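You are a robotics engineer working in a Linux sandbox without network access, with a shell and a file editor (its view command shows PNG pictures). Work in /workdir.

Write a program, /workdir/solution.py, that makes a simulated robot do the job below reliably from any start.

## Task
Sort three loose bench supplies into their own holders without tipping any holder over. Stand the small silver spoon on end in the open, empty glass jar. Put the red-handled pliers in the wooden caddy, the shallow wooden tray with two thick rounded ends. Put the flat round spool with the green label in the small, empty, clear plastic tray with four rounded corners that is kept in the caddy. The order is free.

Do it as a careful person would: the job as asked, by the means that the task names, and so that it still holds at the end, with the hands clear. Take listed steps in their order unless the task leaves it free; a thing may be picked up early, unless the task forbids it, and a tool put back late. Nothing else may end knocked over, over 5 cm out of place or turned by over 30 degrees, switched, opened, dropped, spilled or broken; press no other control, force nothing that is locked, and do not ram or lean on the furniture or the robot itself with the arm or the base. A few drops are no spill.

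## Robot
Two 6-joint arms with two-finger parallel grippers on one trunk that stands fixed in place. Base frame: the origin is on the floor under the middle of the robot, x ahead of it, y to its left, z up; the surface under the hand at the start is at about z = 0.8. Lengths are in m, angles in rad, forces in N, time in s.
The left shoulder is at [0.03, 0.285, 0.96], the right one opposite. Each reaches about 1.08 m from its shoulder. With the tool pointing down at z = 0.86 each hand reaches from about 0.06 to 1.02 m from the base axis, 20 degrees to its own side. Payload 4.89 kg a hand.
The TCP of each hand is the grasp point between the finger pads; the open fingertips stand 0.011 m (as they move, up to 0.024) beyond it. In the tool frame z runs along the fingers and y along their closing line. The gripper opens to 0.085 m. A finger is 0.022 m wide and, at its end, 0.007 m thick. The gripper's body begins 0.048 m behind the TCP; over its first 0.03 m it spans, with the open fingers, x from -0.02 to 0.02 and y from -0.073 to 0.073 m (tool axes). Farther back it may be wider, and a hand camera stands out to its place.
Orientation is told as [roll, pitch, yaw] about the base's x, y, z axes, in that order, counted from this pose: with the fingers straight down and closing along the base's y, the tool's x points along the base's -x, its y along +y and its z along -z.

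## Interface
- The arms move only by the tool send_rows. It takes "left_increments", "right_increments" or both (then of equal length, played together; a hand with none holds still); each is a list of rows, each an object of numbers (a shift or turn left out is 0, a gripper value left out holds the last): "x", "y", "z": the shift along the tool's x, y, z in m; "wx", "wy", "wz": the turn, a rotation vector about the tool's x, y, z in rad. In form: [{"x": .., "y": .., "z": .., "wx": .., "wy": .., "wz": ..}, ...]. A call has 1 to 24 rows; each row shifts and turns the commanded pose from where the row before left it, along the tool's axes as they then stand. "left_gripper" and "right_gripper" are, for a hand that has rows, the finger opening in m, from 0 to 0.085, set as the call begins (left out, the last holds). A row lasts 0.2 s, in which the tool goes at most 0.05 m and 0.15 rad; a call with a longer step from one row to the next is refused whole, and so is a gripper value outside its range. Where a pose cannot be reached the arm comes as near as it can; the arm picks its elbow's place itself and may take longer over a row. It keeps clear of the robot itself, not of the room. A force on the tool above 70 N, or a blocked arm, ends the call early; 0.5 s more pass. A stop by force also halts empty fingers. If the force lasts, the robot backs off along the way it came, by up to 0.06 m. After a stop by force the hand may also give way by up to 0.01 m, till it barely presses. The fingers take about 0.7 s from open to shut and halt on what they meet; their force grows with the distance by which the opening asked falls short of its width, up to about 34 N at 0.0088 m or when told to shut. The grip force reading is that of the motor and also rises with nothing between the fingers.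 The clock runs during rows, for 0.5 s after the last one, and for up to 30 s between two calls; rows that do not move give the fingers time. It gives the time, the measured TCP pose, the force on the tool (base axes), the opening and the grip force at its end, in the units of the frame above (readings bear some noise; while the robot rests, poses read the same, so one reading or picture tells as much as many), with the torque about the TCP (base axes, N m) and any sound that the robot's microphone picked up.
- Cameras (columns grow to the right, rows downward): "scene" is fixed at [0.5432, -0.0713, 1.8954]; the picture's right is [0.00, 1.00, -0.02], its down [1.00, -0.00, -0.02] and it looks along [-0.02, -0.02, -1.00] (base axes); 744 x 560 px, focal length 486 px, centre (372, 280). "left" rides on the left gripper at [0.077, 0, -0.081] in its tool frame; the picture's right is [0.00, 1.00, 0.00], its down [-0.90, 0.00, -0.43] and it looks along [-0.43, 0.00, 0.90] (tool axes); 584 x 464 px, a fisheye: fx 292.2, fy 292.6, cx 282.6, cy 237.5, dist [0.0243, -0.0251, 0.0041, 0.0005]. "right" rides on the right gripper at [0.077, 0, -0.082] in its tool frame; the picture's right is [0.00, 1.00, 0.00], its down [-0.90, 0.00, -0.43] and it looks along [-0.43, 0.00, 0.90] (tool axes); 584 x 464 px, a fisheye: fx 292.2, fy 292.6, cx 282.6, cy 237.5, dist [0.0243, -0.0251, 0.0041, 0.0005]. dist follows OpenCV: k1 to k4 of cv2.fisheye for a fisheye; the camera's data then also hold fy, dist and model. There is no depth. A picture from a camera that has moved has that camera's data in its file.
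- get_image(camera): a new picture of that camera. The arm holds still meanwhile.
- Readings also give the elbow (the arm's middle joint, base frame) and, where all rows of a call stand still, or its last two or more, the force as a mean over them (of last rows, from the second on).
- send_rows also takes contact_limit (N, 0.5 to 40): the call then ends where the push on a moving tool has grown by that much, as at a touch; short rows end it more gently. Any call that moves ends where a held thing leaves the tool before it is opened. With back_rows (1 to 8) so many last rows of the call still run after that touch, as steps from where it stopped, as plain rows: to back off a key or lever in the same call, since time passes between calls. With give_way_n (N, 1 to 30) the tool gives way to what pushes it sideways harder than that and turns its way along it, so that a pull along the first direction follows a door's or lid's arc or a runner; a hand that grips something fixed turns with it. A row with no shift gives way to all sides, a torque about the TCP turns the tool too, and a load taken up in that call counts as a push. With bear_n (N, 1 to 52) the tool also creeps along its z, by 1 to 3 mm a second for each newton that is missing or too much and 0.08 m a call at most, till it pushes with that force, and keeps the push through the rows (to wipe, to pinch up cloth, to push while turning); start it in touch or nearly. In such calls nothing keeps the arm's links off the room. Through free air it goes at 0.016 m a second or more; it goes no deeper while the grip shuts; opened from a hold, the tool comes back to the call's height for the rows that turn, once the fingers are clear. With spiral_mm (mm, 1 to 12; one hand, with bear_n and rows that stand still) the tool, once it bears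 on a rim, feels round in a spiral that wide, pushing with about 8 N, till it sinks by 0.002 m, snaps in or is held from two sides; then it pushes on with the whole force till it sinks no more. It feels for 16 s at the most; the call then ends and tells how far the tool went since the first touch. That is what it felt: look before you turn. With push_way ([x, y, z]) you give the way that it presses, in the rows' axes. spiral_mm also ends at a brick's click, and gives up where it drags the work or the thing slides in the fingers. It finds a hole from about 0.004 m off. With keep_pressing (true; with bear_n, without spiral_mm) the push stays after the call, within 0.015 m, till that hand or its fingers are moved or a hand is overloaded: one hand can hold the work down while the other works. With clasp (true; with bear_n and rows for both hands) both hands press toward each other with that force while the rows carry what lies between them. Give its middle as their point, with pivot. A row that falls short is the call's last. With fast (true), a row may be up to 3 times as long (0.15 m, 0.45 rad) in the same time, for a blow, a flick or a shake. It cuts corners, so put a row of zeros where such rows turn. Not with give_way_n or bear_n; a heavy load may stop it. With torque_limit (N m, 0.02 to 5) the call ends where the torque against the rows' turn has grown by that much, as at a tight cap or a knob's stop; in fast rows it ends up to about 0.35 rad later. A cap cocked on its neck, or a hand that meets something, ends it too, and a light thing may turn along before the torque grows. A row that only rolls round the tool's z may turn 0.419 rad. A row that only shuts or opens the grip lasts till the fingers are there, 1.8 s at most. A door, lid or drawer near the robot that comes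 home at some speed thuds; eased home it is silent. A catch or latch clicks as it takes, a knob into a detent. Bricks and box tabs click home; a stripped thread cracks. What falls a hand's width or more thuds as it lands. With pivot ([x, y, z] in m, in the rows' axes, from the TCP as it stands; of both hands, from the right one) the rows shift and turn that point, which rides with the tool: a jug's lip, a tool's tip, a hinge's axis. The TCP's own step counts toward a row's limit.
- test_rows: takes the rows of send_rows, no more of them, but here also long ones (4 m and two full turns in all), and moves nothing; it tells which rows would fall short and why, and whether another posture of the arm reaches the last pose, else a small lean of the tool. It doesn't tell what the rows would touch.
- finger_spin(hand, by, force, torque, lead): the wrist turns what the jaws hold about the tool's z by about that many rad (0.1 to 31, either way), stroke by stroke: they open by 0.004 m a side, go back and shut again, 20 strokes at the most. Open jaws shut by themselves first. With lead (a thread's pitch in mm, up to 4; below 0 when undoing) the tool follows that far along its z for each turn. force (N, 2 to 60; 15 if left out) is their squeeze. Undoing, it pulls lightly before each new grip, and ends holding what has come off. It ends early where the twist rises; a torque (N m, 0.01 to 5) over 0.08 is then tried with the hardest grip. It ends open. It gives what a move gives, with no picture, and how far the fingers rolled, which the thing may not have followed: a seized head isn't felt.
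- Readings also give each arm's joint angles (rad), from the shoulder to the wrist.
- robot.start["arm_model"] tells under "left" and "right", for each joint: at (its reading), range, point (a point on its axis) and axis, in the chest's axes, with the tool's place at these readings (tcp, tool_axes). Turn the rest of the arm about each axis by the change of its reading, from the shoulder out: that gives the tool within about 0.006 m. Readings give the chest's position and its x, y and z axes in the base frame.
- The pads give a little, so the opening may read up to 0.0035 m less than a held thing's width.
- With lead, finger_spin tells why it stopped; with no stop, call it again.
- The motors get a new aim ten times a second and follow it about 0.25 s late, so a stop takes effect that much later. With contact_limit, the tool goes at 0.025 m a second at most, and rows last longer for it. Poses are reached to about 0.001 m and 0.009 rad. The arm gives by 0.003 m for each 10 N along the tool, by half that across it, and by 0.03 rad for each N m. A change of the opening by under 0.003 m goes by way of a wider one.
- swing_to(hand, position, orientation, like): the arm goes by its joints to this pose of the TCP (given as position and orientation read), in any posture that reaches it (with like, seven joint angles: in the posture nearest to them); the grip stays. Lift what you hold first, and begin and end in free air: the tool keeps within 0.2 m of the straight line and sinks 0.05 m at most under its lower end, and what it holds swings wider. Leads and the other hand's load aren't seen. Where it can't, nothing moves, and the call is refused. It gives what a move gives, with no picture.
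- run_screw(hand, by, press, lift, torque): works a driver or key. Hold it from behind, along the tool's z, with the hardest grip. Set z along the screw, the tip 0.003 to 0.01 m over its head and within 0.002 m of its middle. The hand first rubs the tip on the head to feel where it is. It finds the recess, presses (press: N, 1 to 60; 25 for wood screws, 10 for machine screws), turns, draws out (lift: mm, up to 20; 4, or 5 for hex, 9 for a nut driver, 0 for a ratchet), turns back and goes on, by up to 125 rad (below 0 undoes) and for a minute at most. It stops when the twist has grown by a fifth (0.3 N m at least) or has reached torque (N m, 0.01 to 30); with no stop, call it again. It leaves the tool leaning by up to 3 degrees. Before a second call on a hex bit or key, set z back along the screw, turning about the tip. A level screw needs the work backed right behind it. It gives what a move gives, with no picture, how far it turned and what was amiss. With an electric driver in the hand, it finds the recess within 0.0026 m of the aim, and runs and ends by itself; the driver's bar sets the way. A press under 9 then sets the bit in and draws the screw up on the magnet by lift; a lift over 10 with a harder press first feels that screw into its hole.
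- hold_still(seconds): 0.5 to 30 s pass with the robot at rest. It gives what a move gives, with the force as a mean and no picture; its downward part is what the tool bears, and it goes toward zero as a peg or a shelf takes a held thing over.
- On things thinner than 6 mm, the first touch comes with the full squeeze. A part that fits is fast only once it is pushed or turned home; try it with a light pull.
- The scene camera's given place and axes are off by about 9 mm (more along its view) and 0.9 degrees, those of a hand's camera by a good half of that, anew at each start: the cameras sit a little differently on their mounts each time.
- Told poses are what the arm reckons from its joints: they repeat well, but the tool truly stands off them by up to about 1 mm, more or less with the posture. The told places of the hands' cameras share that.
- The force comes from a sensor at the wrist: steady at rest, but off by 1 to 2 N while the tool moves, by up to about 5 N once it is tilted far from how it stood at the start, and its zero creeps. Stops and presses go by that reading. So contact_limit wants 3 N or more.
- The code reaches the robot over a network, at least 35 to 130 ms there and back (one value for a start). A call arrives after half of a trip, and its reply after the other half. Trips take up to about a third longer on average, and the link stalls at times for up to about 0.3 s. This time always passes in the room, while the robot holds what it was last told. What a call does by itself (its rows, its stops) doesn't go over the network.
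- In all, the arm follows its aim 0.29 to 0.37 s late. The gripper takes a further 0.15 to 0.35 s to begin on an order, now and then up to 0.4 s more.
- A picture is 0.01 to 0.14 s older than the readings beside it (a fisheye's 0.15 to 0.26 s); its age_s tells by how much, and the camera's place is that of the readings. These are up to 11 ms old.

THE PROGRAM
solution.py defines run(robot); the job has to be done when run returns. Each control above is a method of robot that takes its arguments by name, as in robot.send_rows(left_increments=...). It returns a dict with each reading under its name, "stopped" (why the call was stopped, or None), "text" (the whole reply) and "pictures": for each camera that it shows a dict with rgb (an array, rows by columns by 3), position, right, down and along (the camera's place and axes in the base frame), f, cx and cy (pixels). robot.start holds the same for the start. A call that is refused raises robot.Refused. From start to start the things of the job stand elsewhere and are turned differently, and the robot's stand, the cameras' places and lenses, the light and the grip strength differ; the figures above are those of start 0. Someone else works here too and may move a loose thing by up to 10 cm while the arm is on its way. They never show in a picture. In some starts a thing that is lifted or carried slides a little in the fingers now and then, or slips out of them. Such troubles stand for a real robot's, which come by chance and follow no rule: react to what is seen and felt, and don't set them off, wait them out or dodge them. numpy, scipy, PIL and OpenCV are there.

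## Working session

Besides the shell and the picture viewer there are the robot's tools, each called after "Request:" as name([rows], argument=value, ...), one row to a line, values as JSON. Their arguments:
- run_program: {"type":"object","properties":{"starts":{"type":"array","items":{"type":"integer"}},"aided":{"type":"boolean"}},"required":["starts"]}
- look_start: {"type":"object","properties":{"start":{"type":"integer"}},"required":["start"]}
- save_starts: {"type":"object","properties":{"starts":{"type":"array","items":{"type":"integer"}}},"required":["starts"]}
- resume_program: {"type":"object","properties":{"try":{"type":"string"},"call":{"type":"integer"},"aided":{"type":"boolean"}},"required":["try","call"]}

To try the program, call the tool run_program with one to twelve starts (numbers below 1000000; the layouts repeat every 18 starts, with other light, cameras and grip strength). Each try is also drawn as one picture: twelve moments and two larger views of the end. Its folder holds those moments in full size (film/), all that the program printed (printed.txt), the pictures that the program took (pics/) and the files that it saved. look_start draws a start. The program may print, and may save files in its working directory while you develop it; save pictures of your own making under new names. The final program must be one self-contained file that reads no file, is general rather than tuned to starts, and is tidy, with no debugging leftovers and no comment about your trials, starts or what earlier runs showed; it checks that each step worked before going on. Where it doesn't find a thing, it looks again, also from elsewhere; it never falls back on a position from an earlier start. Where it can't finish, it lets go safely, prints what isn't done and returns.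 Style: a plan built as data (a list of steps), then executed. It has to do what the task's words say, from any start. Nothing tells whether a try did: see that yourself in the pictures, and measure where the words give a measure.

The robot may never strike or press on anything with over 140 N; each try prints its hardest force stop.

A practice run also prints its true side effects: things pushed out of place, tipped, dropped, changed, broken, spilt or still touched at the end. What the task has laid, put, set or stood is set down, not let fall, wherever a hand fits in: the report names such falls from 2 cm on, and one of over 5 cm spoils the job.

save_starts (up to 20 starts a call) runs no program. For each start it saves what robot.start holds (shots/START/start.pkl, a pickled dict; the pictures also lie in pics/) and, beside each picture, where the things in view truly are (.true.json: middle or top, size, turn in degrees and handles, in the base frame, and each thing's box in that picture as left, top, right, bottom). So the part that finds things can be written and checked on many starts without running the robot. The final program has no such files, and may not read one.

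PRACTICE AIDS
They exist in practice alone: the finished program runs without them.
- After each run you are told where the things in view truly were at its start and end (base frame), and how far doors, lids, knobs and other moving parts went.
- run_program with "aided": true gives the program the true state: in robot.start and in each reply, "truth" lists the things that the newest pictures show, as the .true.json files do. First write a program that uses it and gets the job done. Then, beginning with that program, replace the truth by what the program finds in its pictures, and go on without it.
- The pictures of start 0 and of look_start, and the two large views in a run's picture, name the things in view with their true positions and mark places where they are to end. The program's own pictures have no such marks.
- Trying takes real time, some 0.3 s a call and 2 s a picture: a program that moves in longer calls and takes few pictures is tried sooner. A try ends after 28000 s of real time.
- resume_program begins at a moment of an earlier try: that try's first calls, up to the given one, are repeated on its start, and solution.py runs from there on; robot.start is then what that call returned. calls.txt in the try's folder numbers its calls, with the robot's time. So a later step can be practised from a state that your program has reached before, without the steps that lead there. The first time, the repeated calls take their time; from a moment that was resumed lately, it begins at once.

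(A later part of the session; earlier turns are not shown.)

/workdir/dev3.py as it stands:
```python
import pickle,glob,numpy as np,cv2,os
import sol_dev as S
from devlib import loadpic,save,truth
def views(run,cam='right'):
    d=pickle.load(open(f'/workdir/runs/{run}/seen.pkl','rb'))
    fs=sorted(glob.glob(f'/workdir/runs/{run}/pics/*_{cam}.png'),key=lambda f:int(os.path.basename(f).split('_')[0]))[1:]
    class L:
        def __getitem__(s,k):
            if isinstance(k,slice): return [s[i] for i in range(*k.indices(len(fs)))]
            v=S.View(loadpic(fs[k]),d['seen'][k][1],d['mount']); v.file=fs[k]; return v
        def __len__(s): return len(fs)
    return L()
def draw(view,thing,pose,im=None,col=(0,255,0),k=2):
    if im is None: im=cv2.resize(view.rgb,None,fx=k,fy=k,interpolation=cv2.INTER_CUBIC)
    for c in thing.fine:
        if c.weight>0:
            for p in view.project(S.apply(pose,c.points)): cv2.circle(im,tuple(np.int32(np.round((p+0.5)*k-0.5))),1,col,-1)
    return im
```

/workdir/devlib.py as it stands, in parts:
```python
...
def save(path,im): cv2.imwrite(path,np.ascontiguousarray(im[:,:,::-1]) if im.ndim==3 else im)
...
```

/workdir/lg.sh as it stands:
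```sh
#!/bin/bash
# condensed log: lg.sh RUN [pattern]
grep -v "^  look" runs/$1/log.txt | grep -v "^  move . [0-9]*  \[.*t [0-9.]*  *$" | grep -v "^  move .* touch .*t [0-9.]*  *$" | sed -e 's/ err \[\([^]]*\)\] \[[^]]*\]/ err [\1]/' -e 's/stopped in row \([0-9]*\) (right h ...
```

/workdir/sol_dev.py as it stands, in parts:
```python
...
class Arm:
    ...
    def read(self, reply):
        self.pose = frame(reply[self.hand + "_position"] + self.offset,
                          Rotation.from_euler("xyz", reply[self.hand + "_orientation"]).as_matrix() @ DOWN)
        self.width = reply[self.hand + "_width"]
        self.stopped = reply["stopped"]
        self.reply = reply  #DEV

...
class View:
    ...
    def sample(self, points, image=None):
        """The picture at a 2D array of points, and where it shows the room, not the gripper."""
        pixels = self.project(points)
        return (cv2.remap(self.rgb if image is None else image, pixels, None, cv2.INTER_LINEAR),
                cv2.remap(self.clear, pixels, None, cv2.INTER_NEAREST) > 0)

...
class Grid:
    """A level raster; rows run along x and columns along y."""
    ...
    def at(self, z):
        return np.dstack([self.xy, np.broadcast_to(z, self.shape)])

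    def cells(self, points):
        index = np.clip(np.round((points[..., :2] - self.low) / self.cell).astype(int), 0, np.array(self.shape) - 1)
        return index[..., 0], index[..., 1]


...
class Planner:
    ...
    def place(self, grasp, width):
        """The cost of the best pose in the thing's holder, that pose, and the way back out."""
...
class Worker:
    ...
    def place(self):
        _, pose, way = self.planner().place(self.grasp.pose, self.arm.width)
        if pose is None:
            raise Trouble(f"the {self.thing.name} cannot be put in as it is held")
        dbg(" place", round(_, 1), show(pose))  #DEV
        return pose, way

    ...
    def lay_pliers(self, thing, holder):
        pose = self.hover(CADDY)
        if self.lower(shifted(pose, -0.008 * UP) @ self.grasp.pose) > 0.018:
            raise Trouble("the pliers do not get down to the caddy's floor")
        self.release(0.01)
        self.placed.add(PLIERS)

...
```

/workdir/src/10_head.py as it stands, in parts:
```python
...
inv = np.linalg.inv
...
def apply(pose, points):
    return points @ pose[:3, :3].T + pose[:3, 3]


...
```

```bash
cd /workdir; cat > /tmp/v.py <<'E'
import sys,re; sys.path.insert(0,'/workdir')
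from dev3 import *
ims=[]
for run in ('009_start19','009_start21','009_start22','009_start24','009_start20','009_start28'):
    L=open(f'runs/{run}/log.txt').read()
    k=int(re.findall(r'look (\d+)\n rating [^\n]*\n check pliers',L)[-1])-1
    m=pickle.load(open(f'runs/{run}/map.pkl','rb')); c=m['poses']['caddy']; v=views(run)[k]
    g=S.Grid((-0.135,-0.12),(0.135,0.12),0.0005)
    im=v.sample(S.apply(c,g.at(0.009)))[0]
    P=S.apply(S.inv(c),m['points']); P=P[(abs(P[:,:2])<[0.121,0.105]).all(1)]
    for p in P[P[:,2]<0.0065]: im[g.cells(p)]=(0,255,255)
    ims.append(im)
    print(run,re.findall(r'== lay_pliers[^\n]*\n( place[^\n]*)',L)[-1],re.findall(r'rating ([^\n]*)\n check pliers',L)[-1])
save('/tmp/a.png',np.vstack([np.hstack(ims[:3]),np.hstack(ims[3:])]))
E
python /tmp/v.py; ./lg.sh 009_start24 | awk '/== seat_spool/{f=1} /== fetch \[.spoon/{f=0} f' | grep "TRUE\|TOUCH\|grip\|depth\|=="
```

```text
009_start19  place 4.8 [516.  150.9 805. ] [  0.    0.  -96.5] 0.51 [23.6 55.2  9. ] [  1.4   0.1 179.5]
009_start21  place 4.6 [472.  203.9 805. ] [   0.     0.  -101.6] 0.51 [19.7 52.6  9.7] [  2.2   0.3 174.3]
009_start22  place 4.5 [321.6 206.7 805. ] [  0.    0.  -96.9] 0.49 [21.7 53.  10. ] [  2.8   0.  179. ]
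009_start24  place 6.2 [516.4 203.5 805. ] [  0.    0.  -96.9] 0.5 [22.2 56.5  9.2] [  2.2   1.  179.9]
009_start20  place 4.6 [311.5 165.3 805. ] [   0.     0.  -101.7] 0.51 [-12.5  56.   10.6] [  2.1  -1.9 175. ]
009_start28  place 4.8 [316.7 196.1 805. ] [   0.     0.  -117.4] 0.5 [11.1 57.1  8.2] [  2.   -0.4 158.5]
== seat_spool ['spool', 'tray']
 TRUE spool (0.622, 0.09, 0.835) -13.0 1 (0.828, 0.841) in tool [2 0 17.]
 TRUE spool (0.622, 0.088, 0.82) -13.0 1 (0.813, 0.827) in tool [1 0 17.]
 depth 0.0036 0.0041 short 0.0 [-0.8 -0.9 9.2] [-0.2 0.4 2.4]
 grip 0.069 -> 0.0693 0.1 F [0.4, 0.9, 1.0] t 151.1 
 TRUE caddy (0.57, 0.174, 0.828) 83.0 0 (0.8, 0.856) in tool [15 99 80.]
 TRUE spool (0.622, 0.087, 0.812) -13.0 0 (0.806, 0.818) in tool [30 0 100.]
 TRUE tray (0.622, 0.086, 0.812) 83.0 0 (0.805, 0.818) in tool [31 -1 101.]
== fetch ['pliers', 'caddy']
 grip 0 -> 0.0495 33.5 F [1.9, -0.2, 0.1] t 194.9 
 TRUE pliers (0.967, -0.103, 0.808) 146.0 1 (0.798, 0.817) in tool [-3 -8 16.]
 TRUE pliers (0.953, -0.094, 0.853) 146.0 1 (0.843, 0.862) in tool [-3 -8 16.]
== lay_pliers ['pliers', 'caddy']
 TRUE pliers (0.508, 0.206, 0.857) -97.0 2 (0.846, 0.867) in tool [-3 -8 22.]
 move r 10 touch [0.5165 0.2 0.8356] err [0.6 0.2 8.2] w 0.048 F [0.8, 0.8, -1.0] t 222.1 TOUCH
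 grip 0.058 -> 0.0581 0.0 F [1.0, 0.3, -0.8] t 223.4 
 TRUE pliers (0.509, 0.206, 0.813) -97.0 2 (0.802, 0.824) in tool [19 7 139.]
```

View /tmp/a.png

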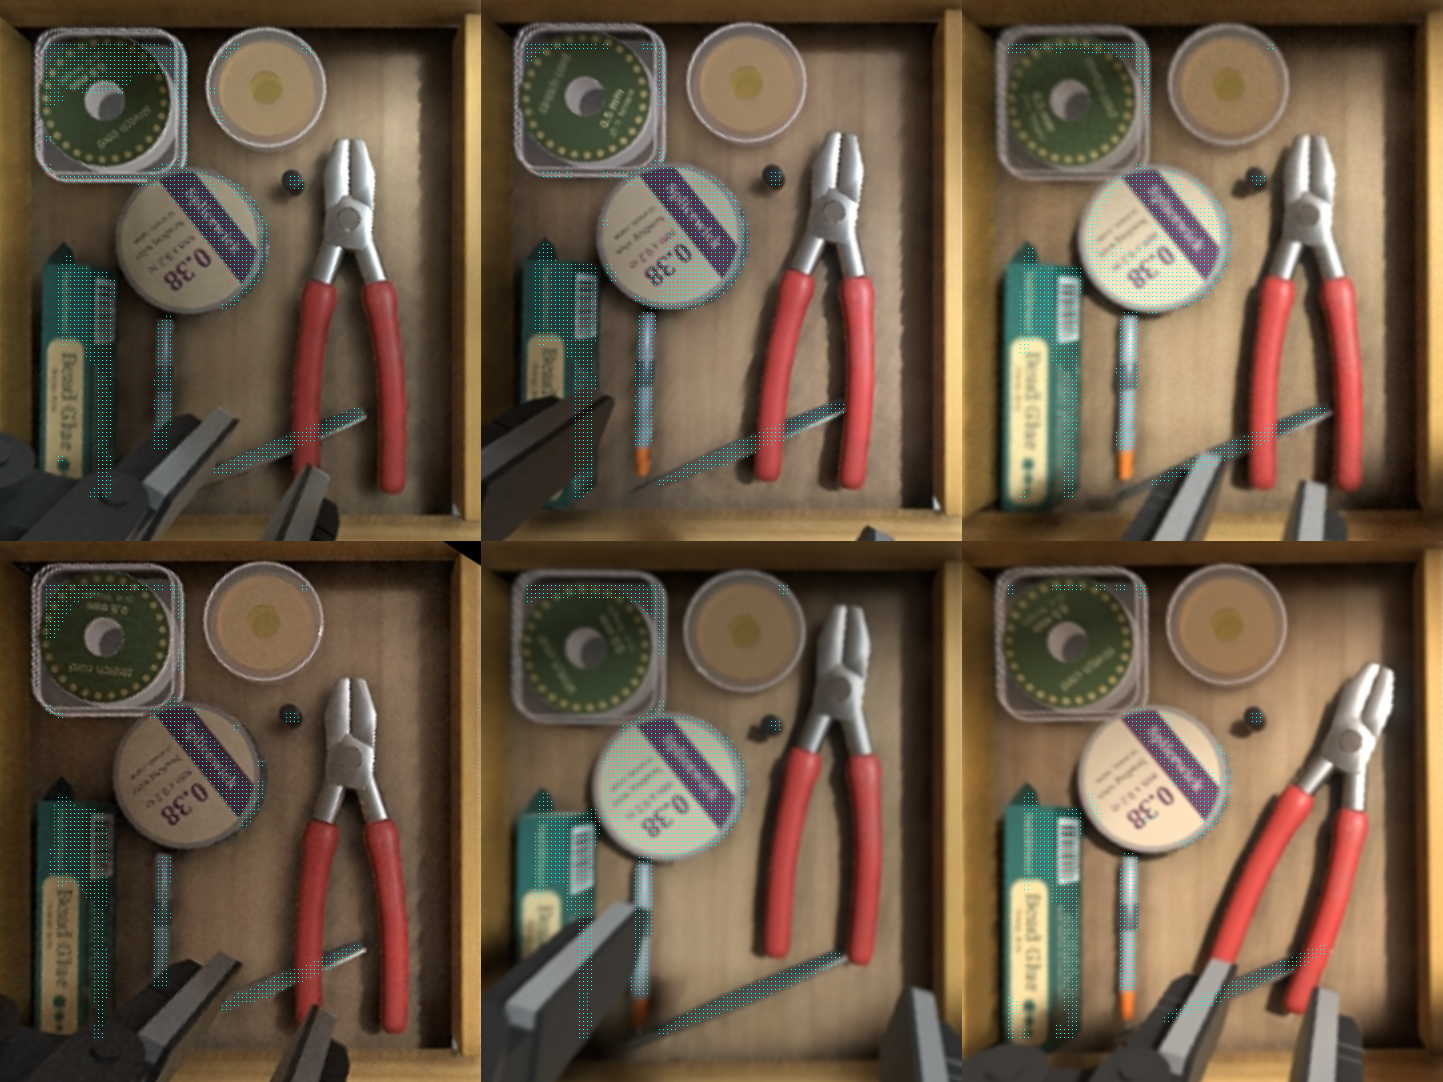

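```bash
cd /workdir && ls && wc -l src/* && cat src/10_head.py src/15_dev.py src/20_arm.py
```

```text
build.sh
caltest.py
capmap.py
core0.py
det.py
dev2.py
dev3.py
devlib.py
ed.py
lg.sh
log.txt
mont.py
mos.py
pics
runs
shots
sol_dev.py
solution.py
src
st.py
st2.py
start0
stats_grasp.py
tab.py
   78 src/10_head.py
   23 src/15_dev.py
  134 src/20_arm.py
  156 src/30_view.py
   80 src/40_map.py
  156 src/50_fit.py
  168 src/60_things.py
  197 src/70_plan.py
  518 src/80_work.py
 1510 total
import collections
import contextlib
import dataclasses
import functools
import itertools

import cv2
import numpy as np
from scipy import ndimage
from scipy.optimize import least_squares
from scipy.spatial import cKDTree
from scipy.spatial.transform import Rotation

UP = np.array([0.0, 0.0, 1.0])
DOWN = np.diag([-1.0, 1.0, -1.0])       # tool axes at orientation [0, 0, 0]
BENCH = 0.8
OPEN = 0.085
rad = np.radians
inv = np.linalg.inv


class Trouble(Exception):
    """A step did not have the effect that it should have."""


class DeadEnd(Trouble):
    """Trying the step again at once would not help."""


def unit(v):
    return v / np.linalg.norm(v, axis=-1, keepdims=True)


def turn(vector):
    return Rotation.from_rotvec(vector).as_matrix()


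def heading(angle):
    return np.array([np.cos(angle), np.sin(angle), 0.0])


def frame(position, axes=np.eye(3)):
    pose = np.eye(4)
    pose[:3, :3], pose[:3, 3] = axes, position
    return pose


def shifted(pose, offset):
    return frame(pose[:3, 3] + offset, pose[:3, :3])


def apply(pose, points):
    return points @ pose[:3, :3].T + pose[:3, 3]


def yaw(pose):
    return np.arctan2(pose[1, 0], pose[0, 0])


def halfway(first, second):
    change = inv(first) @ second
    return first @ frame(change[:3, 3] / 2, turn(Rotation.from_matrix(change[:3, :3]).as_rotvec() / 2))


def tool_axes(camera_side, pitch=0.0, roll=0.0):
    """Fingers down with the camera toward a heading; a pitch above 0 points them to that side."""
    return turn(UP * (camera_side + np.pi)) @ turn([0, pitch, 0]) @ turn([roll, 0, 0]) @ DOWN


def camera_pose(picture):
    axes = np.stack([picture["right"], picture["down"], picture["along"]], 1)
    return frame(picture["position"], Rotation.from_matrix(axes).as_matrix())


def fingertip(width):
    """How far the fingertips stand beyond the TCP at this opening."""
    return np.sqrt(0.05715 ** 2 - (width / 2 - 0.0049) ** 2) - 0.0322

def dbg(*a):  #DEV
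    with open("log.txt", "a") as f:  #DEV
        print(*a, file=f)  #DEV
def heard(reply):  #DEV
    return [l[:150] for l in reply["text"].split("\n") if "sound" in l or "short" in l or "heard" in l] or ""  #DEV
def show(pose):  #DEV
    return "%s %s" % (np.round(pose[:3, 3] * 1e3, 1), np.round(Rotation.from_matrix(pose[:3, :3]).as_euler("xyz", degrees=True), 1))  #DEV
def dump(name, data):  #DEV
    import pickle  #DEV
    pickle.dump(data, open(name + ".pkl", "wb"))  #DEV
np.set_printoptions(suppress=True, linewidth=200)  #DEV
NAMES = {"stretch cord spool": "spool", "pliers": "pliers", "bead spoon": "spoon", "empty bead jar": "jar", "clear spool tray": "tray", "wooden caddy": "caddy"}  #DEV
TRUE = {}  #DEV
def note_truth(reply, pose):  #DEV
    things = reply.get("truth") or []  #DEV
    things = things.get("things", []) if isinstance(things, dict) else things  #DEV
    for t in things:  #DEV
        name = NAMES.get(t["name"])  #DEV
        if name:  #DEV
            now = (tuple(t["centre"]), t.get("yaw"), t.get("tilt"), tuple(t.get("foot_top_z", ())))  #DEV
            if name in TRUE and TRUE[name] != now:  #DEV
                dbg("   TRUE", name, *now, "in tool", np.round(apply(inv(pose), np.array(t["centre"])) * 1e3))  #DEV
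            TRUE[name] = now  #DEV

# ---------------------------------------------------------------- the arm

CAMERA = frame([0.0769, 0, -0.0815], turn([0, rad(-25.5), 0]) @ turn(UP * np.pi / 2))     # in the tool frame


class Linkage:
    """Closed-form kinematics of one arm, in its elbow-up posture."""

    RADIUS = 0.047
    OUTWARD = 0.25      # turned farther to the right, the shoulder's housing stands out over the bench

    def __init__(self, start, hand):
        model = start["arm_model"][hand]
        chest = np.array(start["chest position"])
        point, axis = np.array(model["point"]) + chest, np.array(model["axis"])
        side = axis[1]

        def planar(v):
            return np.linalg.norm(v - side * (v @ side))

        wrist = point[5] + axis[5] * ((point[6] - point[5]) @ axis[5])
        self.foot = point[0]
        self.offset = (wrist - self.foot) @ side
        self.upper, self.fore = planar(point[3] - point[1]), planar(point[4] - point[3])
        self.knuckle = planar(wrist - point[4])
        self.tool = np.linalg.norm(np.array(model["tcp"]) + chest - wrist)
        self.twist_limit = model["range"][6][1] - 0.11

    def wrist(self, position, along):
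        """The wrist's centre, the normal of the arm's plane and the axis of the last joint but one."""
        centre = position - self.tool * along
        x, y = (centre - self.foot)[:2]
        azimuth = np.arctan2(y, x) - np.arcsin(np.clip(self.offset / np.hypot(x, y), -1, 1))
        side = heading(azimuth + np.pi / 2)
        return centre, side, unit(np.cross(along, side))

    def twist(self, pose):
        out = self.wrist(pose[:3, 3], pose[:3, 2])[2]
        return np.arctan2(out @ pose[:3, 1], -out @ pose[:3, 0])

    def line(self, start, goal, step):
        """Poses along a straight line of the TCP, on which the last joint turns evenly."""
        first, last = self.twist(start), self.twist(goal)

        def between(share):
            mixed = start + share * (goal - start)
            along, twist = unit(mixed[:3, 2]), first + share * (last - first)
            out = self.wrist(mixed[:3, 3], along)[2]
            x = -out * np.cos(twist) - np.cross(along, out) * np.sin(twist)
            return frame(mixed[:3, 3], np.stack([x, np.cross(along, x), along], 1))

        shares = np.linspace(0, 1, 60)
        samples = np.array([between(share) for share in shares])
        turns = Rotation.from_matrix((inv(samples[:-1]) @ samples[1:])[:, :3, :3]).magnitude()
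        shifts = np.linalg.norm(np.diff(samples[:, :3, 3], axis=0), axis=1)
        rows = np.r_[0, np.cumsum(np.maximum(shifts / step, turns / min(0.12, 5 * step)))]
        return [between(share) for share in np.interp(np.linspace(0, rows[-1], 2 + int(rows[-1])), rows, shares)]

    def spheres(self, pose, leeway=0.0):
        """Centres of spheres that cover forearm and wrist at this tool pose; None if it is out of reach.

        With a leeway of 1 the arm may go right up to its limits.
        """
        along = pose[:3, 2]
        centre, side, out = self.wrist(pose[:3, 3], along)
        inner = centre - self.knuckle * out
        end = inner - self.offset * side
        span = np.linalg.norm(end - self.foot)
        if leeway < max((0.2 - span) / 0.02, (span - self.upper - self.fore + 0.008) / 0.006,
                        (abs(along @ side - 0.05) - 0.9) / 0.03, (abs(self.twist(pose)) - self.twist_limit) / 0.09,
                        (side[0] - self.OUTWARD) / 0.03, (0.27 - np.hypot(*(centre - self.foot)[:2])) / 0.02):
            return None
        line = (end - self.foot) / span
        near = (span ** 2 + self.upper ** 2 - self.fore ** 2) / (2 * span)
        elbow = self.foot + line * near + np.cross(line, side) * np.sqrt(self.upper ** 2 - near ** 2)
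        links = [(elbow, end), (end - 0.03 * side, inner), (inner - 0.02 * out, centre),
                 (centre - 0.02 * along, centre + 0.1 * along)]
        return np.vstack([np.linspace(a, b, 7) for a, b in links])


class Arm:
    """Moves one hand and keeps its latest readings."""

    def __init__(self, robot, hand):
        self.robot, self.hand = robot, hand
        self.linkage = Linkage(robot.start, hand)
        self.offset = np.zeros(3)       # what the readings lack to agree with the camera's place
        self.read(robot.start)

    def read(self, reply):
        self.pose = frame(reply[self.hand + "_position"] + self.offset,
                          Rotation.from_euler("xyz", reply[self.hand + "_orientation"]).as_matrix() @ DOWN)
        self.width = reply[self.hand + "_width"]
        self.stopped = reply["stopped"]
        self.reply = reply  #DEV

    def send(self, rows, width=None, **options):
        options[self.hand + "_increments"] = rows
        if width is not None:
            options[self.hand + "_gripper"] = float(np.clip(width, 0, OPEN))
        self.read(self.robot.send_rows(**options))

    def move(self, *goals, step=0.04, width=None, touch=None):
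        """Go through the goals on straight lines; tells whether the move was stopped, as by a touch."""
        poses = [self.pose]
        for goal in goals:
            poses += self.linkage.line(poses[-1], goal, step)[1:]
        changes = [inv(a) @ b for a, b in zip(poses, poses[1:])]
        rows = [dict(zip(("x", "y", "z", "wx", "wy", "wz"),
                         map(float, [*change[:3, 3], *Rotation.from_matrix(change[:3, :3]).as_rotvec()])))
                for change in changes]
        options = {"contact_limit": touch} if touch else {}
        for first in range(0, len(rows), 24):
            self.send(rows[first:first + 24], width, **options)
            if self.stopped:
                break
        dbg("  move", self.hand[0], len(rows), "touch" if touch else "", np.round(self.pose[:3, 3], 4), "err", np.round((self.pose - poses[-1])[:3, 3] * 1e3, 1), np.round(Rotation.from_matrix((self.pose @ inv(poses[-1]))[:3, :3]).as_rotvec(), 3), "w", self.width, "F", self.reply[self.hand + "_contact_force"], "t", self.reply["clock"], (self.stopped or "")[:110], heard(self.reply))  #DEV
        return bool(self.stopped)

    def grip(self, width):
        self.send([{}], width)
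        dbg("  grip", round(width, 4), "->", self.width, self.reply[self.hand + "_grip_force"], "F", self.reply[self.hand + "_contact_force"], "t", self.reply["clock"], self.stopped or "", heard(self.reply))  #DEV

    def picture(self):
        """A picture from the hand's camera, once the arm has come to rest."""
        self.read(self.robot.hold_still(seconds=0.5))
        reply = self.robot.get_image(camera=self.hand)
        note_truth(reply, self.pose)  #DEV
        picture = reply["pictures"][self.hand]
        pose = camera_pose(picture) @ inv(CAMERA)
        self.offset += (pose - self.pose)[:3, 3]
        self.pose = pose
        return picture
```

```bash
cd /workdir && cat src/80_work.py
```

```text
# ---------------------------------------------------------------- the work

# Camera places over the bench: x, y, z, and the camera's side and the pitch in degrees.
ROW = [(0.23, -0.14, 1.17, 180, 22), (0.29, -0.20, 1.17, 180, 20), (0.355, -0.14, 1.17, 180, 15),
       (0.42, -0.20, 1.17, 180, 10), (0.485, -0.14, 1.17, 180, 5), (0.55, -0.20, 1.17, 180, 0),
       (0.615, -0.14, 1.17, 180, 0), (0.68, -0.20, 1.16, 180, -5), (0.745, -0.13, 1.15, 180, -15),
       (0.80, -0.19, 1.12, 180, -20)]
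TOUR = [(0.55, -0.28, 1.12, -90, 0), (0.36, -0.28, 1.14, -100, 10), *ROW, (0.72, -0.02, 1.12, 90, 0),
        (0.48, 0.0, 1.12, 90, -15), (0.50, 0.15, 1.12, 170, 15), (0.36, 0.13, 1.12, 180, -5)]
PARKED = frame([0.45, 0.48, 1.25], tool_axes(rad(200)))
REGIONS = {BOARD: ((0.1, -0.6), (0.8, 0.1)), CLEANER: ((0.2, -0.6), (1.0, 0.1)), CADDY: ((0.15, -0.2), (0.85, 0.5))}
WORKTOP = ((0.13, -0.42), (1.2, 0.2))
LOOKOUTS = {TRAY: (0.065, 0, 0.085), JAR: (0.035, 0.05, 0.15)}   # in the tool frame
SLIDES = {SPOOL: (0.003, 0.001, 0.003, 0.03, 0.06, 0), PLIERS: (0.004, 0.001, 0.003, 0.03, 0.06, 0.02),
          SPOON: (0.004, 0.001, 0.003, 0.03, 0.06, 0.02)}
SEAT_SEARCH = [(0, 0), (0, 0.0018), (0, -0.0018), (0.0025, 0), (-0.0025, 0), (0, 0)]     # in the tray's axes


def camera_at(position, side, pitch):
    axes = tool_axes(side, pitch)
    return frame(position - axes @ CAMERA[:3, 3], axes)


class Worker:
    """Does the steps of the plan with the right hand, and keeps what it has seen."""

    def __init__(self, robot):
        self.arm, self.idle = Arm(robot, "right"), Arm(robot, "left")
        self.mount = np.zeros(6)
        self.points = np.zeros((0, 3))      # on edges that belong to none of the things
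        self.poses = {}
        self.lost = set()                   # things that are not where they were last seen
        self.placed = set()                 # things that have been put into their holders
        self.bare = []                      # places of the bench where something has lain
        self.thing = self.grasp = None      # what the hand holds, and how
        self.sight = None                   # the pose in the tool frame in which it appears to the camera
        self.seen = []  #DEV

    # ------------------------------------------------------------ looking

    def missing(self, thing):
        return thing not in self.poses or thing in self.lost

    def look(self):
        picture = self.arm.picture()
        self.seen.append((self.arm.pose, self.arm.width))  #DEV
        dump("seen", dict(seen=self.seen, mount=self.mount))  #DEV
        dbg("  look", len(self.seen) - 1)  #DEV
        return View(picture, self.arm.width, self.mount)

    def tour(self):
        views = []
        for *position, side, pitch in TOUR:
            goal = camera_at(position, rad(side), rad(pitch))
            if self.poses and not views:
                self.travel(goal)
            else:
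                self.go(goal)
            views.append(self.look())
        return views

    def look_down(self, spot, height):
        """A view from as nearly above a spot as the arm reaches."""
        inward = unit((self.arm.linkage.foot - spot) * [1, 1, 0])
        planner = self.planner()
        for rise, pull in itertools.product((0, 0.04, 0.08), sorted(np.arange(-0.2, 0.4, 0.02), key=abs)):
            goal = camera_at([*(spot + pull * inward)[:2], BENCH + height + rise], np.arctan2(inward[1], inward[0]),
                             rad(15) - np.arctan2(pull, height))
            if planner.gap(goal, self.arm.width, self.grasp and self.grasp.pose) > 0.02:
                self.travel(goal)
                return self.look()
        raise Trouble("the camera cannot be brought over the place")

    def find(self, thing, views, low, high):
        """Search a region for a thing and note its pose; tells whether it was found."""
        options = candidates(thing, views, low, high)
        if thing in (SPOON, JAR):
            taken = [apply(self.poses[other], other.body[::9])[:, :2] for other in (SPOOL, PLIERS) if other in self.poses]
            core = np.array([0.047 * (thing is SPOON), 0, 0])
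            options = [(pose, rating) for pose, rating in options
                       if all(np.linalg.norm(body - apply(pose, core)[:2], axis=1).min() > 0.008 for body in taken)]
        if not self.missing(thing):
            pose, rating = settle(thing, views, self.poses[thing], 0.003)
            options.append((pose, rating + (0.15 if pose[2, 3] > thing.rest + 0.003 else 0.04)))
        elif thing in self.lost and thing in GRASPS:
            raised = [propped(thing, nearest(views, pose[:3, 3], 5), pose) for pose, _ in options[:3]]
            dbg(" propped", [(round(float(r), 2), show(p)) for p, r in raised[:1]])  #DEV
            options += [(pose, rating - 0.04) for pose, rating in raised if pose[2, 3] > thing.rest + 0.003]
        options.sort(key=lambda option: -option[1])
        dbg(" find", thing.name, len(views), [(round(float(r), 2), show(p)) for p, r in options[:1]], [round(float(r), 2) for p, r in options], "moved", thing in self.poses and options and round(apart(thing, options[0][0], self.poses[thing]) * 1e3, 1))  #DEV
        if not options or options[0][1] < thing.least:
            return False
        first = thing not in self.poses
        self.poses[thing] = options[0][0]
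        self.lost.discard(thing)
        if first and thing in (SPOOL, PLIERS, SPOON, JAR):
            self.bare.append(self.poses[thing][:3, 3])
            self.points = self.without(thing, self.points)
        return True

    def surroundings(self, thing, reach):
        around = reach + abs(thing.body[:, :2]).max() + 0.02
        return self.poses[thing][:2, 3] - around, self.poses[thing][:2, 3] + around

    def find_near(self, thing, views):
        return self.find(thing, views, *self.surroundings(thing, 0.12))

    def searches(self, thing):
        """Views from more and more places, each time with the region that they cover."""
        if thing in self.poses:
            spot, views = self.poses[thing][:3, 3], []
            for height, offsets in ((0.24, ((0, 0), (0.04, 0.06))), (0.28, ((0.11, -0.07), (-0.09, -0.06), (-0.04, 0.12)))):
                views += [self.look_down(spot + [*offset, 0], height) for offset in offsets]
                yield views, *self.surroundings(thing, height - 0.1)
        region = REGIONS.get(thing, WORKTOP)
        yield self.tour(), *region
        yield [self.look_down(np.array([x, y, BENCH]), 0.22)
               for x in np.arange(0.28, 1.1, 0.13) for y in (-0.22, -0.06)], *region

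    def hunt(self, thing):
        self.lost.add(thing)
        for search in self.searches(thing):
            if self.find(thing, *search) or thing is PLIERS and self.shut_pliers(*search):
                return
        raise DeadEnd(f"no {thing.name} in sight")

    def shut_pliers(self, views, low, high):
        """Search a region for open pliers and pinch their handles together; tells whether there were any."""
        pose, rating = max((option for form in GAPING for option in candidates(form, views, low, high)),
                           key=lambda option: option[1])
        dbg(" gaping", round(rating, 2), show(pose))  #DEV
        if rating < GAPING[0].least:
            return False
        self.poses[PLIERS] = pose
        grasp = self.planner(PLIERS).reachable(list(shutting_grasps()))[0][1]
        self.travel(backed(pose @ grasp.pose, HOVER), grasp.opening)
        if self.lower(pose @ grasp.pose) > 0.0045:
            raise Trouble("the fingers met something over the open pliers")
        self.arm.grip(0)
        self.arm.grip(grasp.opening - 0.012)
        self.go(backed(self.arm.pose, HOVER), step=0.015)
        self.lost.discard(PLIERS)
        return True

    def without(self, thing, points):
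        body = apply(self.poses[thing], thing.body[::5])
        return points[(cKDTree(body[:, :2]).query(points[:, :2])[0] > 0.012) | (points[:, 2] > body[:, 2].max() + 0.015)]

    def fit_held(self, view, pose, spread):
        cues = SPOON_RIM if self.thing is SPOON else self.thing.fine
        return refine(self.thing, [view], pose, spread, cues, 0.01)

    def see_taken(self, view):
        """Measure how the shutting fingers have shifted the thing, and note how it looks between them."""
        spread = [0.002 * (self.thing is not PLIERS), 0.002, 0, 0, 0, 0.04]
        pose = self.fit_held(view, view.tool @ inv(self.grasp.pose), spread)[0]
        dbg(" taken", show(self.grasp.pose @ inv(view.tool) @ pose))  #DEV
        self.grasp = self.grasp._replace(pose=inv(pose) @ view.tool)
        self.sight = inv(view.tool) @ self.fit_held(view, pose, SLIDES[self.thing])[0]

    def see_held(self, view):
        """Follow the thing if it has slid in the fingers; tells how far it has."""
        expected, spread = view.tool @ self.sight, np.array(SLIDES[self.thing])
        unmoved = self.fit_held(view, expected, spread / 10)[1]
        pose, rating = max([self.fit_held(view, expected, spread),
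                            self.fit_held(view, fit(self.thing.rough, [view], expected, 3 * spread)[0], spread / 2)],
                           key=lambda option: option[1])
        dbg(" held", self.thing.name, round(unmoved, 2), round(rating, 2), "change", show(inv(expected) @ pose))  #DEV
        slid = apart(self.thing, pose, expected)
        if rating < max(unmoved + min(0.04 + 8 * slid, 0.2), 0.8 * self.thing.least):
            return 0.0
        self.sight = inv(view.tool) @ pose
        self.grasp = self.grasp._replace(pose=inv(pose) @ expected @ self.grasp.pose)
        return slid

    # ------------------------------------------------------------ moving

    def planner(self, thing=None):
        return Planner(self.arm.linkage, self.points, self.poses, thing or self.thing)

    def go(self, *goals, **options):
        """Move, and make sure that nothing was met and nothing was lost."""
        stopped = self.arm.move(*goals, **options)
        self.check_hold()
        if stopped:
            raise Trouble("the hand met something on its way")

    def travel(self, goal, width=None):
        corners = self.planner().route(self.arm.pose, goal, max(width or 0, self.arm.width), self.grasp and self.grasp.pose)
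        self.go(*corners, step=0.03 if self.thing else 0.04, width=width)

    def lower(self, goal):
        """Feel the way to a pose; tells how far short of it the hand was stopped."""
        way = goal[:3, 3] - self.arm.pose[:3, 3]
        near = shifted(goal, -0.006 * unit(way))
        stopped = np.linalg.norm(way) > 0.01 and self.arm.move(near, step=0.005, touch=4)
        stopped = stopped or self.arm.move(goal, step=0.0015, touch=4)
        self.check_hold()
        return (goal[:3, 3] - self.arm.pose[:3, 3]) @ unit(way) if stopped else 0.0

    def check_hold(self):
        if self.thing and self.arm.width < 0.001:
            thing = self.thing
            self.put_note()
            self.lost.add(thing)
            raise Trouble(f"the {thing.name} slipped out of the fingers")

    def put_note(self):
        """Note that the thing is no longer held, but lies below the hand."""
        pose = self.arm.pose @ inv(self.grasp.pose)
        self.poses[self.thing] = frame([*pose[:2, 3], BENCH], turn(UP * yaw(pose) * (self.thing is not SPOOL)))
        self.thing = self.grasp = None

    def release(self, slack):
        self.arm.grip(self.arm.width + slack)
        self.put_note()
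        self.go(backed(self.arm.pose, HOVER), step=0.012)

    # ------------------------------------------------------------ steps

    def survey_bench(self):
        self.idle.move(PARKED)
        views = self.tour()
        self.mount = calibrate(views)
        for view in views:
            view.correct(self.mount)
        self.points = relief_points([view for view, place in zip(views, TOUR) if place in ROW])
        for thing in (BOARD, CLEANER, CADDY, SPOOL, PLIERS, SPOON, JAR):
            self.find(thing, views, *REGIONS.get(thing, WORKTOP))

    def survey_caddy(self):
        if self.missing(CADDY):
            self.hunt(CADDY)
        spots = apply(self.poses[CADDY], np.array([(-0.09, -0.03, 0), (-0.035, 0.03, 0), (0.025, -0.03, 0), (0.08, 0.03, 0)]))
        views = [self.look_down(spot, 0.25) for spot in spots]
        if not self.find_near(CADDY, views):
            self.hunt(CADDY)
            raise Trouble("the caddy was not where it had been")
        caddy = self.poses[CADDY]
        inner, outer = apply(inv(caddy), relief_points(views)), apply(inv(caddy), self.points)
        inner = inner[(abs(inner[:, :2]) < CADDY_INSIDE - 0.01).all(1) & (inner[:, 2] > 0.012) & (inner[:, 2] < 0.038)]
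        inner = inner[cKDTree(inner).query(inner, k=14)[0][:, -1] < 0.005]
        outer = outer[(abs(outer[:, :2]) > CADDY.body[:, :2].max(0) + 0.008).any(1)]
        self.points = apply(caddy, np.vstack([inner, outer, floor_marks(views, caddy)]))
        dump("map", dict(points=self.points, poses={t.name: p for t, p in self.poses.items()}))  #DEV
        if not self.find(TRAY, views, caddy[:2, 3] - 0.17, caddy[:2, 3] + 0.17):
            self.poses[TRAY] = frame([*caddy[:2, 3], TRAY.rest])
            self.lost.add(TRAY)

    def approach(self, thing):
        """Bring the open hand over a thing and see it once more from there; gives the grasp."""
        for _ in range(4):
            if self.missing(thing):
                self.hunt(thing)
            grasp, before = self.planner(thing).grasp(), self.poses[thing]
            dbg(" grasp", thing.name, round(grasp.cost, 1), show(grasp.pose), grasp.opening, grasp.direct)  #DEV
            self.travel(backed(before @ grasp.pose, HOVER), grasp.opening)
            if not self.find_near(thing, [self.look()]):
                self.lost.add(thing)
            elif apart(thing, before, self.poses[thing]) < 0.012:
                self.poses[thing] = halfway(before, self.poses[thing])
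                return grasp
        raise Trouble(f"could not keep the {thing.name} in sight")

    def take(self, thing):
        """Pick a thing up, after a last look before the fingers shut."""
        grasp = self.approach(thing)
        goal = self.poses[thing] @ grasp.pose
        self.lost.add(thing)
        self.go(backed(goal, 0.05), step=0.015)
        if self.lower(goal) > 0.0045:
            raise Trouble(f"the fingers met something over the {thing.name}")
        pose, rating = settle(thing, [self.look()], self.poses[thing], 0.003)
        dbg(" bottom", round(rating, 2), show(inv(self.poses[thing]) @ pose))  #DEV
        if rating < 0.6 * thing.least or apart(thing, pose, self.poses[thing]) > 0.011:
            raise Trouble(f"no {thing.name} between the fingers")
        self.lower(shifted(goal, -0.002 * UP * (thing is SPOON)))
        self.arm.grip(0)
        if not max(0.6 * grasp.width, grasp.width - 0.007) < self.arm.width < grasp.width + 0.006:
            self.arm.grip(grasp.opening)
            raise Trouble(f"the fingers did not shut well on the {thing.name}")
        self.lost.discard(thing)
        self.thing, self.grasp = thing, grasp._replace(pose=inv(self.poses[thing]) @ self.arm.pose)
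        self.see_taken(self.look())
        self.go(backed(self.arm.pose, LIFT), step=0.012)
        self.see_held(self.look())

    def set_aside(self):
        """Lay what the hand holds on a bare spot of the bench."""
        if not self.thing:
            return
        pose = self.planner().spare_place(self.grasp.pose, self.arm.width, np.array(self.bare))[1]
        if pose is None:
            raise Trouble(f"there is no bare spot for the {self.thing.name}")
        dbg(" aside", show(pose))  #DEV
        self.travel(shifted(pose, 0.04 * UP) @ self.grasp.pose)
        self.see_held(self.look())
        self.lower(shifted(pose, -0.003 * UP) @ self.grasp.pose)
        self.release(0.015)

    def fetch(self, thing, holder):
        """Get a thing into the hand in such a way that it can go into its holder."""
        if self.missing(CADDY) and holder is not JAR:
            self.survey_caddy()
        if self.missing(holder):
            self.hunt(holder)
        for _ in range(3):
            if not self.thing:
                self.take(thing)
            if self.grasp.direct and self.planner().place(self.grasp.pose, self.arm.width)[1] is not None:
                return
            self.set_aside()
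        raise Trouble(f"no grasp of the {thing.name} suits the {holder.name}")

    def place(self):
        _, pose, way = self.planner().place(self.grasp.pose, self.arm.width)
        if pose is None:
            raise Trouble(f"the {self.thing.name} cannot be put in as it is held")
        dbg(" place", round(_, 1), show(pose))  #DEV
        return pose, way

    def carry(self, thing, holder):
        """Bring the thing to its holder, and make sure of the holder's place."""
        for _ in range(3):
            tool, before = self.place()[0] @ self.grasp.pose, self.poses[holder]
            axes = turn(np.cross(UP, tool[:3, 2]) * (holder is JAR)) @ tool[:3, :3]
            planner = self.planner()
            lookouts = (frame(before[:3, 3] - axes @ LOOKOUTS[holder] + rise * UP, axes) for rise in np.arange(0, 0.15, 0.01))
            lookout = next((each for each in lookouts if planner.gap(each, self.arm.width, self.grasp.pose) > 0.017), None)
            if lookout is None:
                view = self.look_down(before[:3, 3] + [0, 0.05, 0], 0.26)
            else:
                self.travel(lookout)
                view = self.look()
            self.see_held(view)
            if not self.find_near(holder, [view]):
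                self.hunt(holder)
            elif np.linalg.norm((before - self.poses[holder])[:3, 3]) < 0.012:
                return
        raise Trouble(f"could not keep the {holder.name} in sight")

    def seat_spool(self, thing, holder):
        """Let the spool into the tray until the fingertips are at its rim."""
        pose = self.place()[0]
        self.travel(pose @ self.grasp.pose)
        rim = frame(self.poses[TRAY][:3, 3] + TRAY_HEIGHT * UP, pose[:3, :3])
        self.go(shifted(rim, 0.022 * UP) @ self.grasp.pose, step=0.008)
        for aside in np.array(SEAT_SEARCH) @ self.poses[TRAY][:3, :2].T:
            self.go(shifted(rim, aside + 0.011 * UP) @ self.grasp.pose, step=0.005, touch=4)
            view = self.look()
            self.see_held(view)
            self.check_under(TRAY, view, TRAY.least)
            for height in (0.006, 0.003):
                self.go(shifted(rim, aside + height * UP) @ self.grasp.pose, step=0.003, touch=4)
            tips = apply(self.arm.pose, np.array(box(-0.011, 0.011, -0.035, 0.035, fingertip(self.arm.width))))
            short = self.lower(shifted(self.arm.pose, UP * (rim[2, 3] + 0.0005 - tips[:, 2].min())))
            self.see_held(self.look())
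            bottom = apply(self.arm.pose @ inv(self.grasp.pose), SPOOL.outline[:90])
            dbg(" depth", round(rim[2, 3] - bottom[:, 2].max(), 4), round(rim[2, 3] - bottom[:, 2].min(), 4), "short", round(short, 4), show(inv(self.poses[TRAY]) @ self.arm.pose @ inv(self.grasp.pose)))  #DEV
            if short < 0.002 and bottom[:, 2].max() < rim[2, 3] - 0.0012:
                self.release(0.0045)
                self.placed.add(SPOOL)
                return
        self.go(shifted(self.arm.pose, 0.04 * UP), step=0.01)
        self.set_aside()
        raise Trouble("the spool does not get past the tray's rim")

    def check_under(self, holder, view, least):
        pose, rating = settle(holder, [view], self.poses[holder], 0.003)
        dbg(" under", holder.name, round(rating, 2), show(inv(self.poses[holder]) @ pose))  #DEV
        if rating < least:
            self.lost.add(holder)
            raise Trouble(f"the {holder.name} is not under the hand")

    def hover(self, holder):
        """Come to the mouth of the holder; gives the pose in which the thing is to rest."""
        for _ in range(4):
            pose, way = self.place()
            self.travel(shifted(pose, way) @ self.grasp.pose)
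            view = self.look()
            self.check_under(holder, view, 0.5 * holder.least)
            if self.see_held(view) < 0.004:
                self.go(shifted(pose, way) @ self.grasp.pose, step=0.01)
                return pose
        raise Trouble(f"the fingers keep letting the {self.thing.name} slide")

    def lay_pliers(self, thing, holder):
        pose = self.hover(CADDY)
        if self.lower(shifted(pose, -0.008 * UP) @ self.grasp.pose) > 0.018:
            raise Trouble("the pliers do not get down to the caddy's floor")
        self.release(0.01)
        self.placed.add(PLIERS)

    def stand_spoon(self, thing, holder):
        pose = self.hover(JAR)
        top = self.arm.pose
        short = self.lower(shifted(pose, -0.004 * UP) @ self.grasp.pose)
        jar, rating = settle(JAR, [self.look()], self.poses[JAR], 0.003)
        dbg(" jar again", show(inv(self.poses[JAR]) @ jar), round(rating, 2), "short", round(short, 4))  #DEV
        if short > 0.014 or rating < 0.6 * JAR.least or apart(JAR, jar, self.poses[JAR]) > 0.01:
            self.go(top, step=0.015)
            self.lost.add(JAR)
            raise Trouble("the spoon does not get down to the jar's floor")
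        self.release(0.012)
        self.poses[SPOON] = pose
        self.placed.add(SPOON)

    def confirm(self, thing, pose, right):
        """Take note of what a check has found."""
        dbg(" check", thing.name, show(pose), right)  #DEV
        if not right:
            self.placed.discard(thing)
            self.lost.add(thing)
            raise Trouble(f"no {thing.name} seen in the holder")
        self.poses[thing] = pose

    def views_of(self, thing, height, offsets=((0, 0), (-0.05, 0.04))):
        return [self.look_down(self.poses[thing][:3, 3] + [*offset, 0], height) for offset in offsets]

    def check_spool(self, thing, holder):
        views = self.views_of(TRAY, 0.2)
        self.poses[TRAY] = settle(TRAY, views, self.poses[TRAY])[0]
        pose, rating = refine(SPOOL, views, frame(self.poses[TRAY][:3, 3] + 0.001 * UP), [0.003, 0.003, 0.003, 0.06, 0.06, 0])
        off = pose[:3, 3] - self.poses[TRAY][:3, 3]
        dbg(" rating", round(rating, 2))  #DEV
        self.confirm(SPOOL, pose, rating > SPOOL.least and np.hypot(*off[:2]) < 0.007 and off[2] < 0.006
                     and pose[2, 2] > np.cos(rad(7)))

    def check_pliers(self, thing, holder):
        pose = shifted(self.poses[PLIERS], UP * (CADDY_FLOOR - self.poses[PLIERS][2, 3]))
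        pose, rating = refine(PLIERS, self.views_of(PLIERS, 0.24), pose, [0.005, 0.005, 0.002, 0.04, 0.04, 0.08])
        inside = (abs(apply(inv(self.poses[CADDY]) @ pose, PLIERS.outline)[:, :2]) < CADDY_INSIDE + 0.006).all()
        dbg(" rating", round(rating, 2), show(inv(self.poses[CADDY]) @ pose))  #DEV
        self.confirm(PLIERS, pose, rating > 0.7 * PLIERS.least and inside and pose[2, 3] < CADDY_FLOOR + 0.016)

    def check_spoon(self, thing, holder):
        views = self.views_of(JAR, 0.25, ((0, 0.07), (0, -0.05), (-0.08, 0.01)))
        jar, jar_rating = settle(JAR, views, self.poses[JAR], 0.003)
        poses = np.array([in_jar(jar[:3, 3], bearing, lean, 0.018)
                          for bearing in rad(np.arange(0, 360, 4)) for lean in rad(np.arange(12, 34, 3))])
        pose, rating = fit(SPOON_RIM, views, poses[rate(SPOON_RIM, views, poses).argmax()],
                           [0.003, 0.002, 0.002, 0.2, 0.03, 0.03])
        dbg(" rating", round(rating, 2), "jar", round(jar_rating, 2))  #DEV
        self.confirm(SPOON, pose, rating > 0.14 and jar_rating > 0.5 * JAR.least)

    def regain(self):
        """Get the hand into free air after a step has failed."""
        if self.arm.pose[2, 3] < BENCH + 0.11:
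            self.arm.move(backed(self.arm.pose, HOVER), step=0.012)

    def withdraw(self):
        self.set_aside()
        self.travel(MIDWAY)


def floor_marks(views, caddy):
    """Points, in the caddy's frame, on the flat things that differ in hue from its floor."""
    points = Grid(0.008 - CADDY_INSIDE, CADDY_INSIDE - 0.008, 0.002).at(CADDY_FLOOR - BENCH + 0.003)
    votes = 0
    for view in views:
        colours, clear = view.sample(apply(caddy, points), view.logs)
        warmth = blend(colours, 1, 0, -1)
        votes = votes + clear * np.where(warmth < 0.62 * np.median(warmth[clear]), 1, -1)
    return points[ndimage.binary_opening(votes > 0, np.ones((2, 2)))] - 0.003 * UP


# ---------------------------------------------------------------- the plan

Step = collections.namedtuple("Step", "text actions check things attempts")

SORTING = [
    Step("put the spool in the clear tray",
         [Worker.fetch, Worker.carry, Worker.seat_spool], Worker.check_spool, (SPOOL, TRAY), 5),
    Step("put the pliers in the caddy",
         [Worker.fetch, Worker.lay_pliers], Worker.check_pliers, (PLIERS, CADDY), 5),
    Step("stand the spoon in the jar",
         [Worker.fetch, Worker.carry, Worker.stand_spoon], Worker.check_spoon, (SPOON, JAR), 6),
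]
PLAN = [
    Step("survey the bench", [Worker.survey_bench], None, (), 2),
    Step("look into the caddy", [Worker.survey_caddy], None, (), 2),
    *SORTING,
    *SORTING,       # the second time, what is in its holder is only checked
    Step("take the hand away", [Worker.withdraw], None, (), 2),
]


def perform(worker, step, faults):
    """Go through a step's actions, from the first again if one fails; gives the last trouble, or None."""
    trouble = None
    for _ in range(step.attempts):
        try:
            for action in [] if worker.placed.intersection(step.things) else step.actions:
                dbg("==", action.__name__, [t.name for t in step.things])  #DEV
                action(worker, *step.things)
            if step.check:
                step.check(worker, *step.things)
            return None
        except faults as error:
            trouble = error
            print(f"{step.text}: {error}")
            dbg("!!", error)  #DEV
            with contextlib.suppress(*faults):
                worker.regain()
            if isinstance(error, DeadEnd):
                break
    with contextlib.suppress(*faults):
        worker.set_aside()
    return trouble


def run(robot):
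    worker = Worker(robot)
    troubles = {step.text: perform(worker, step, (Trouble, robot.Refused)) for step in PLAN}
    for text, trouble in troubles.items():
        if trouble:
            print(f"Not done: {text} ({trouble}).")
```

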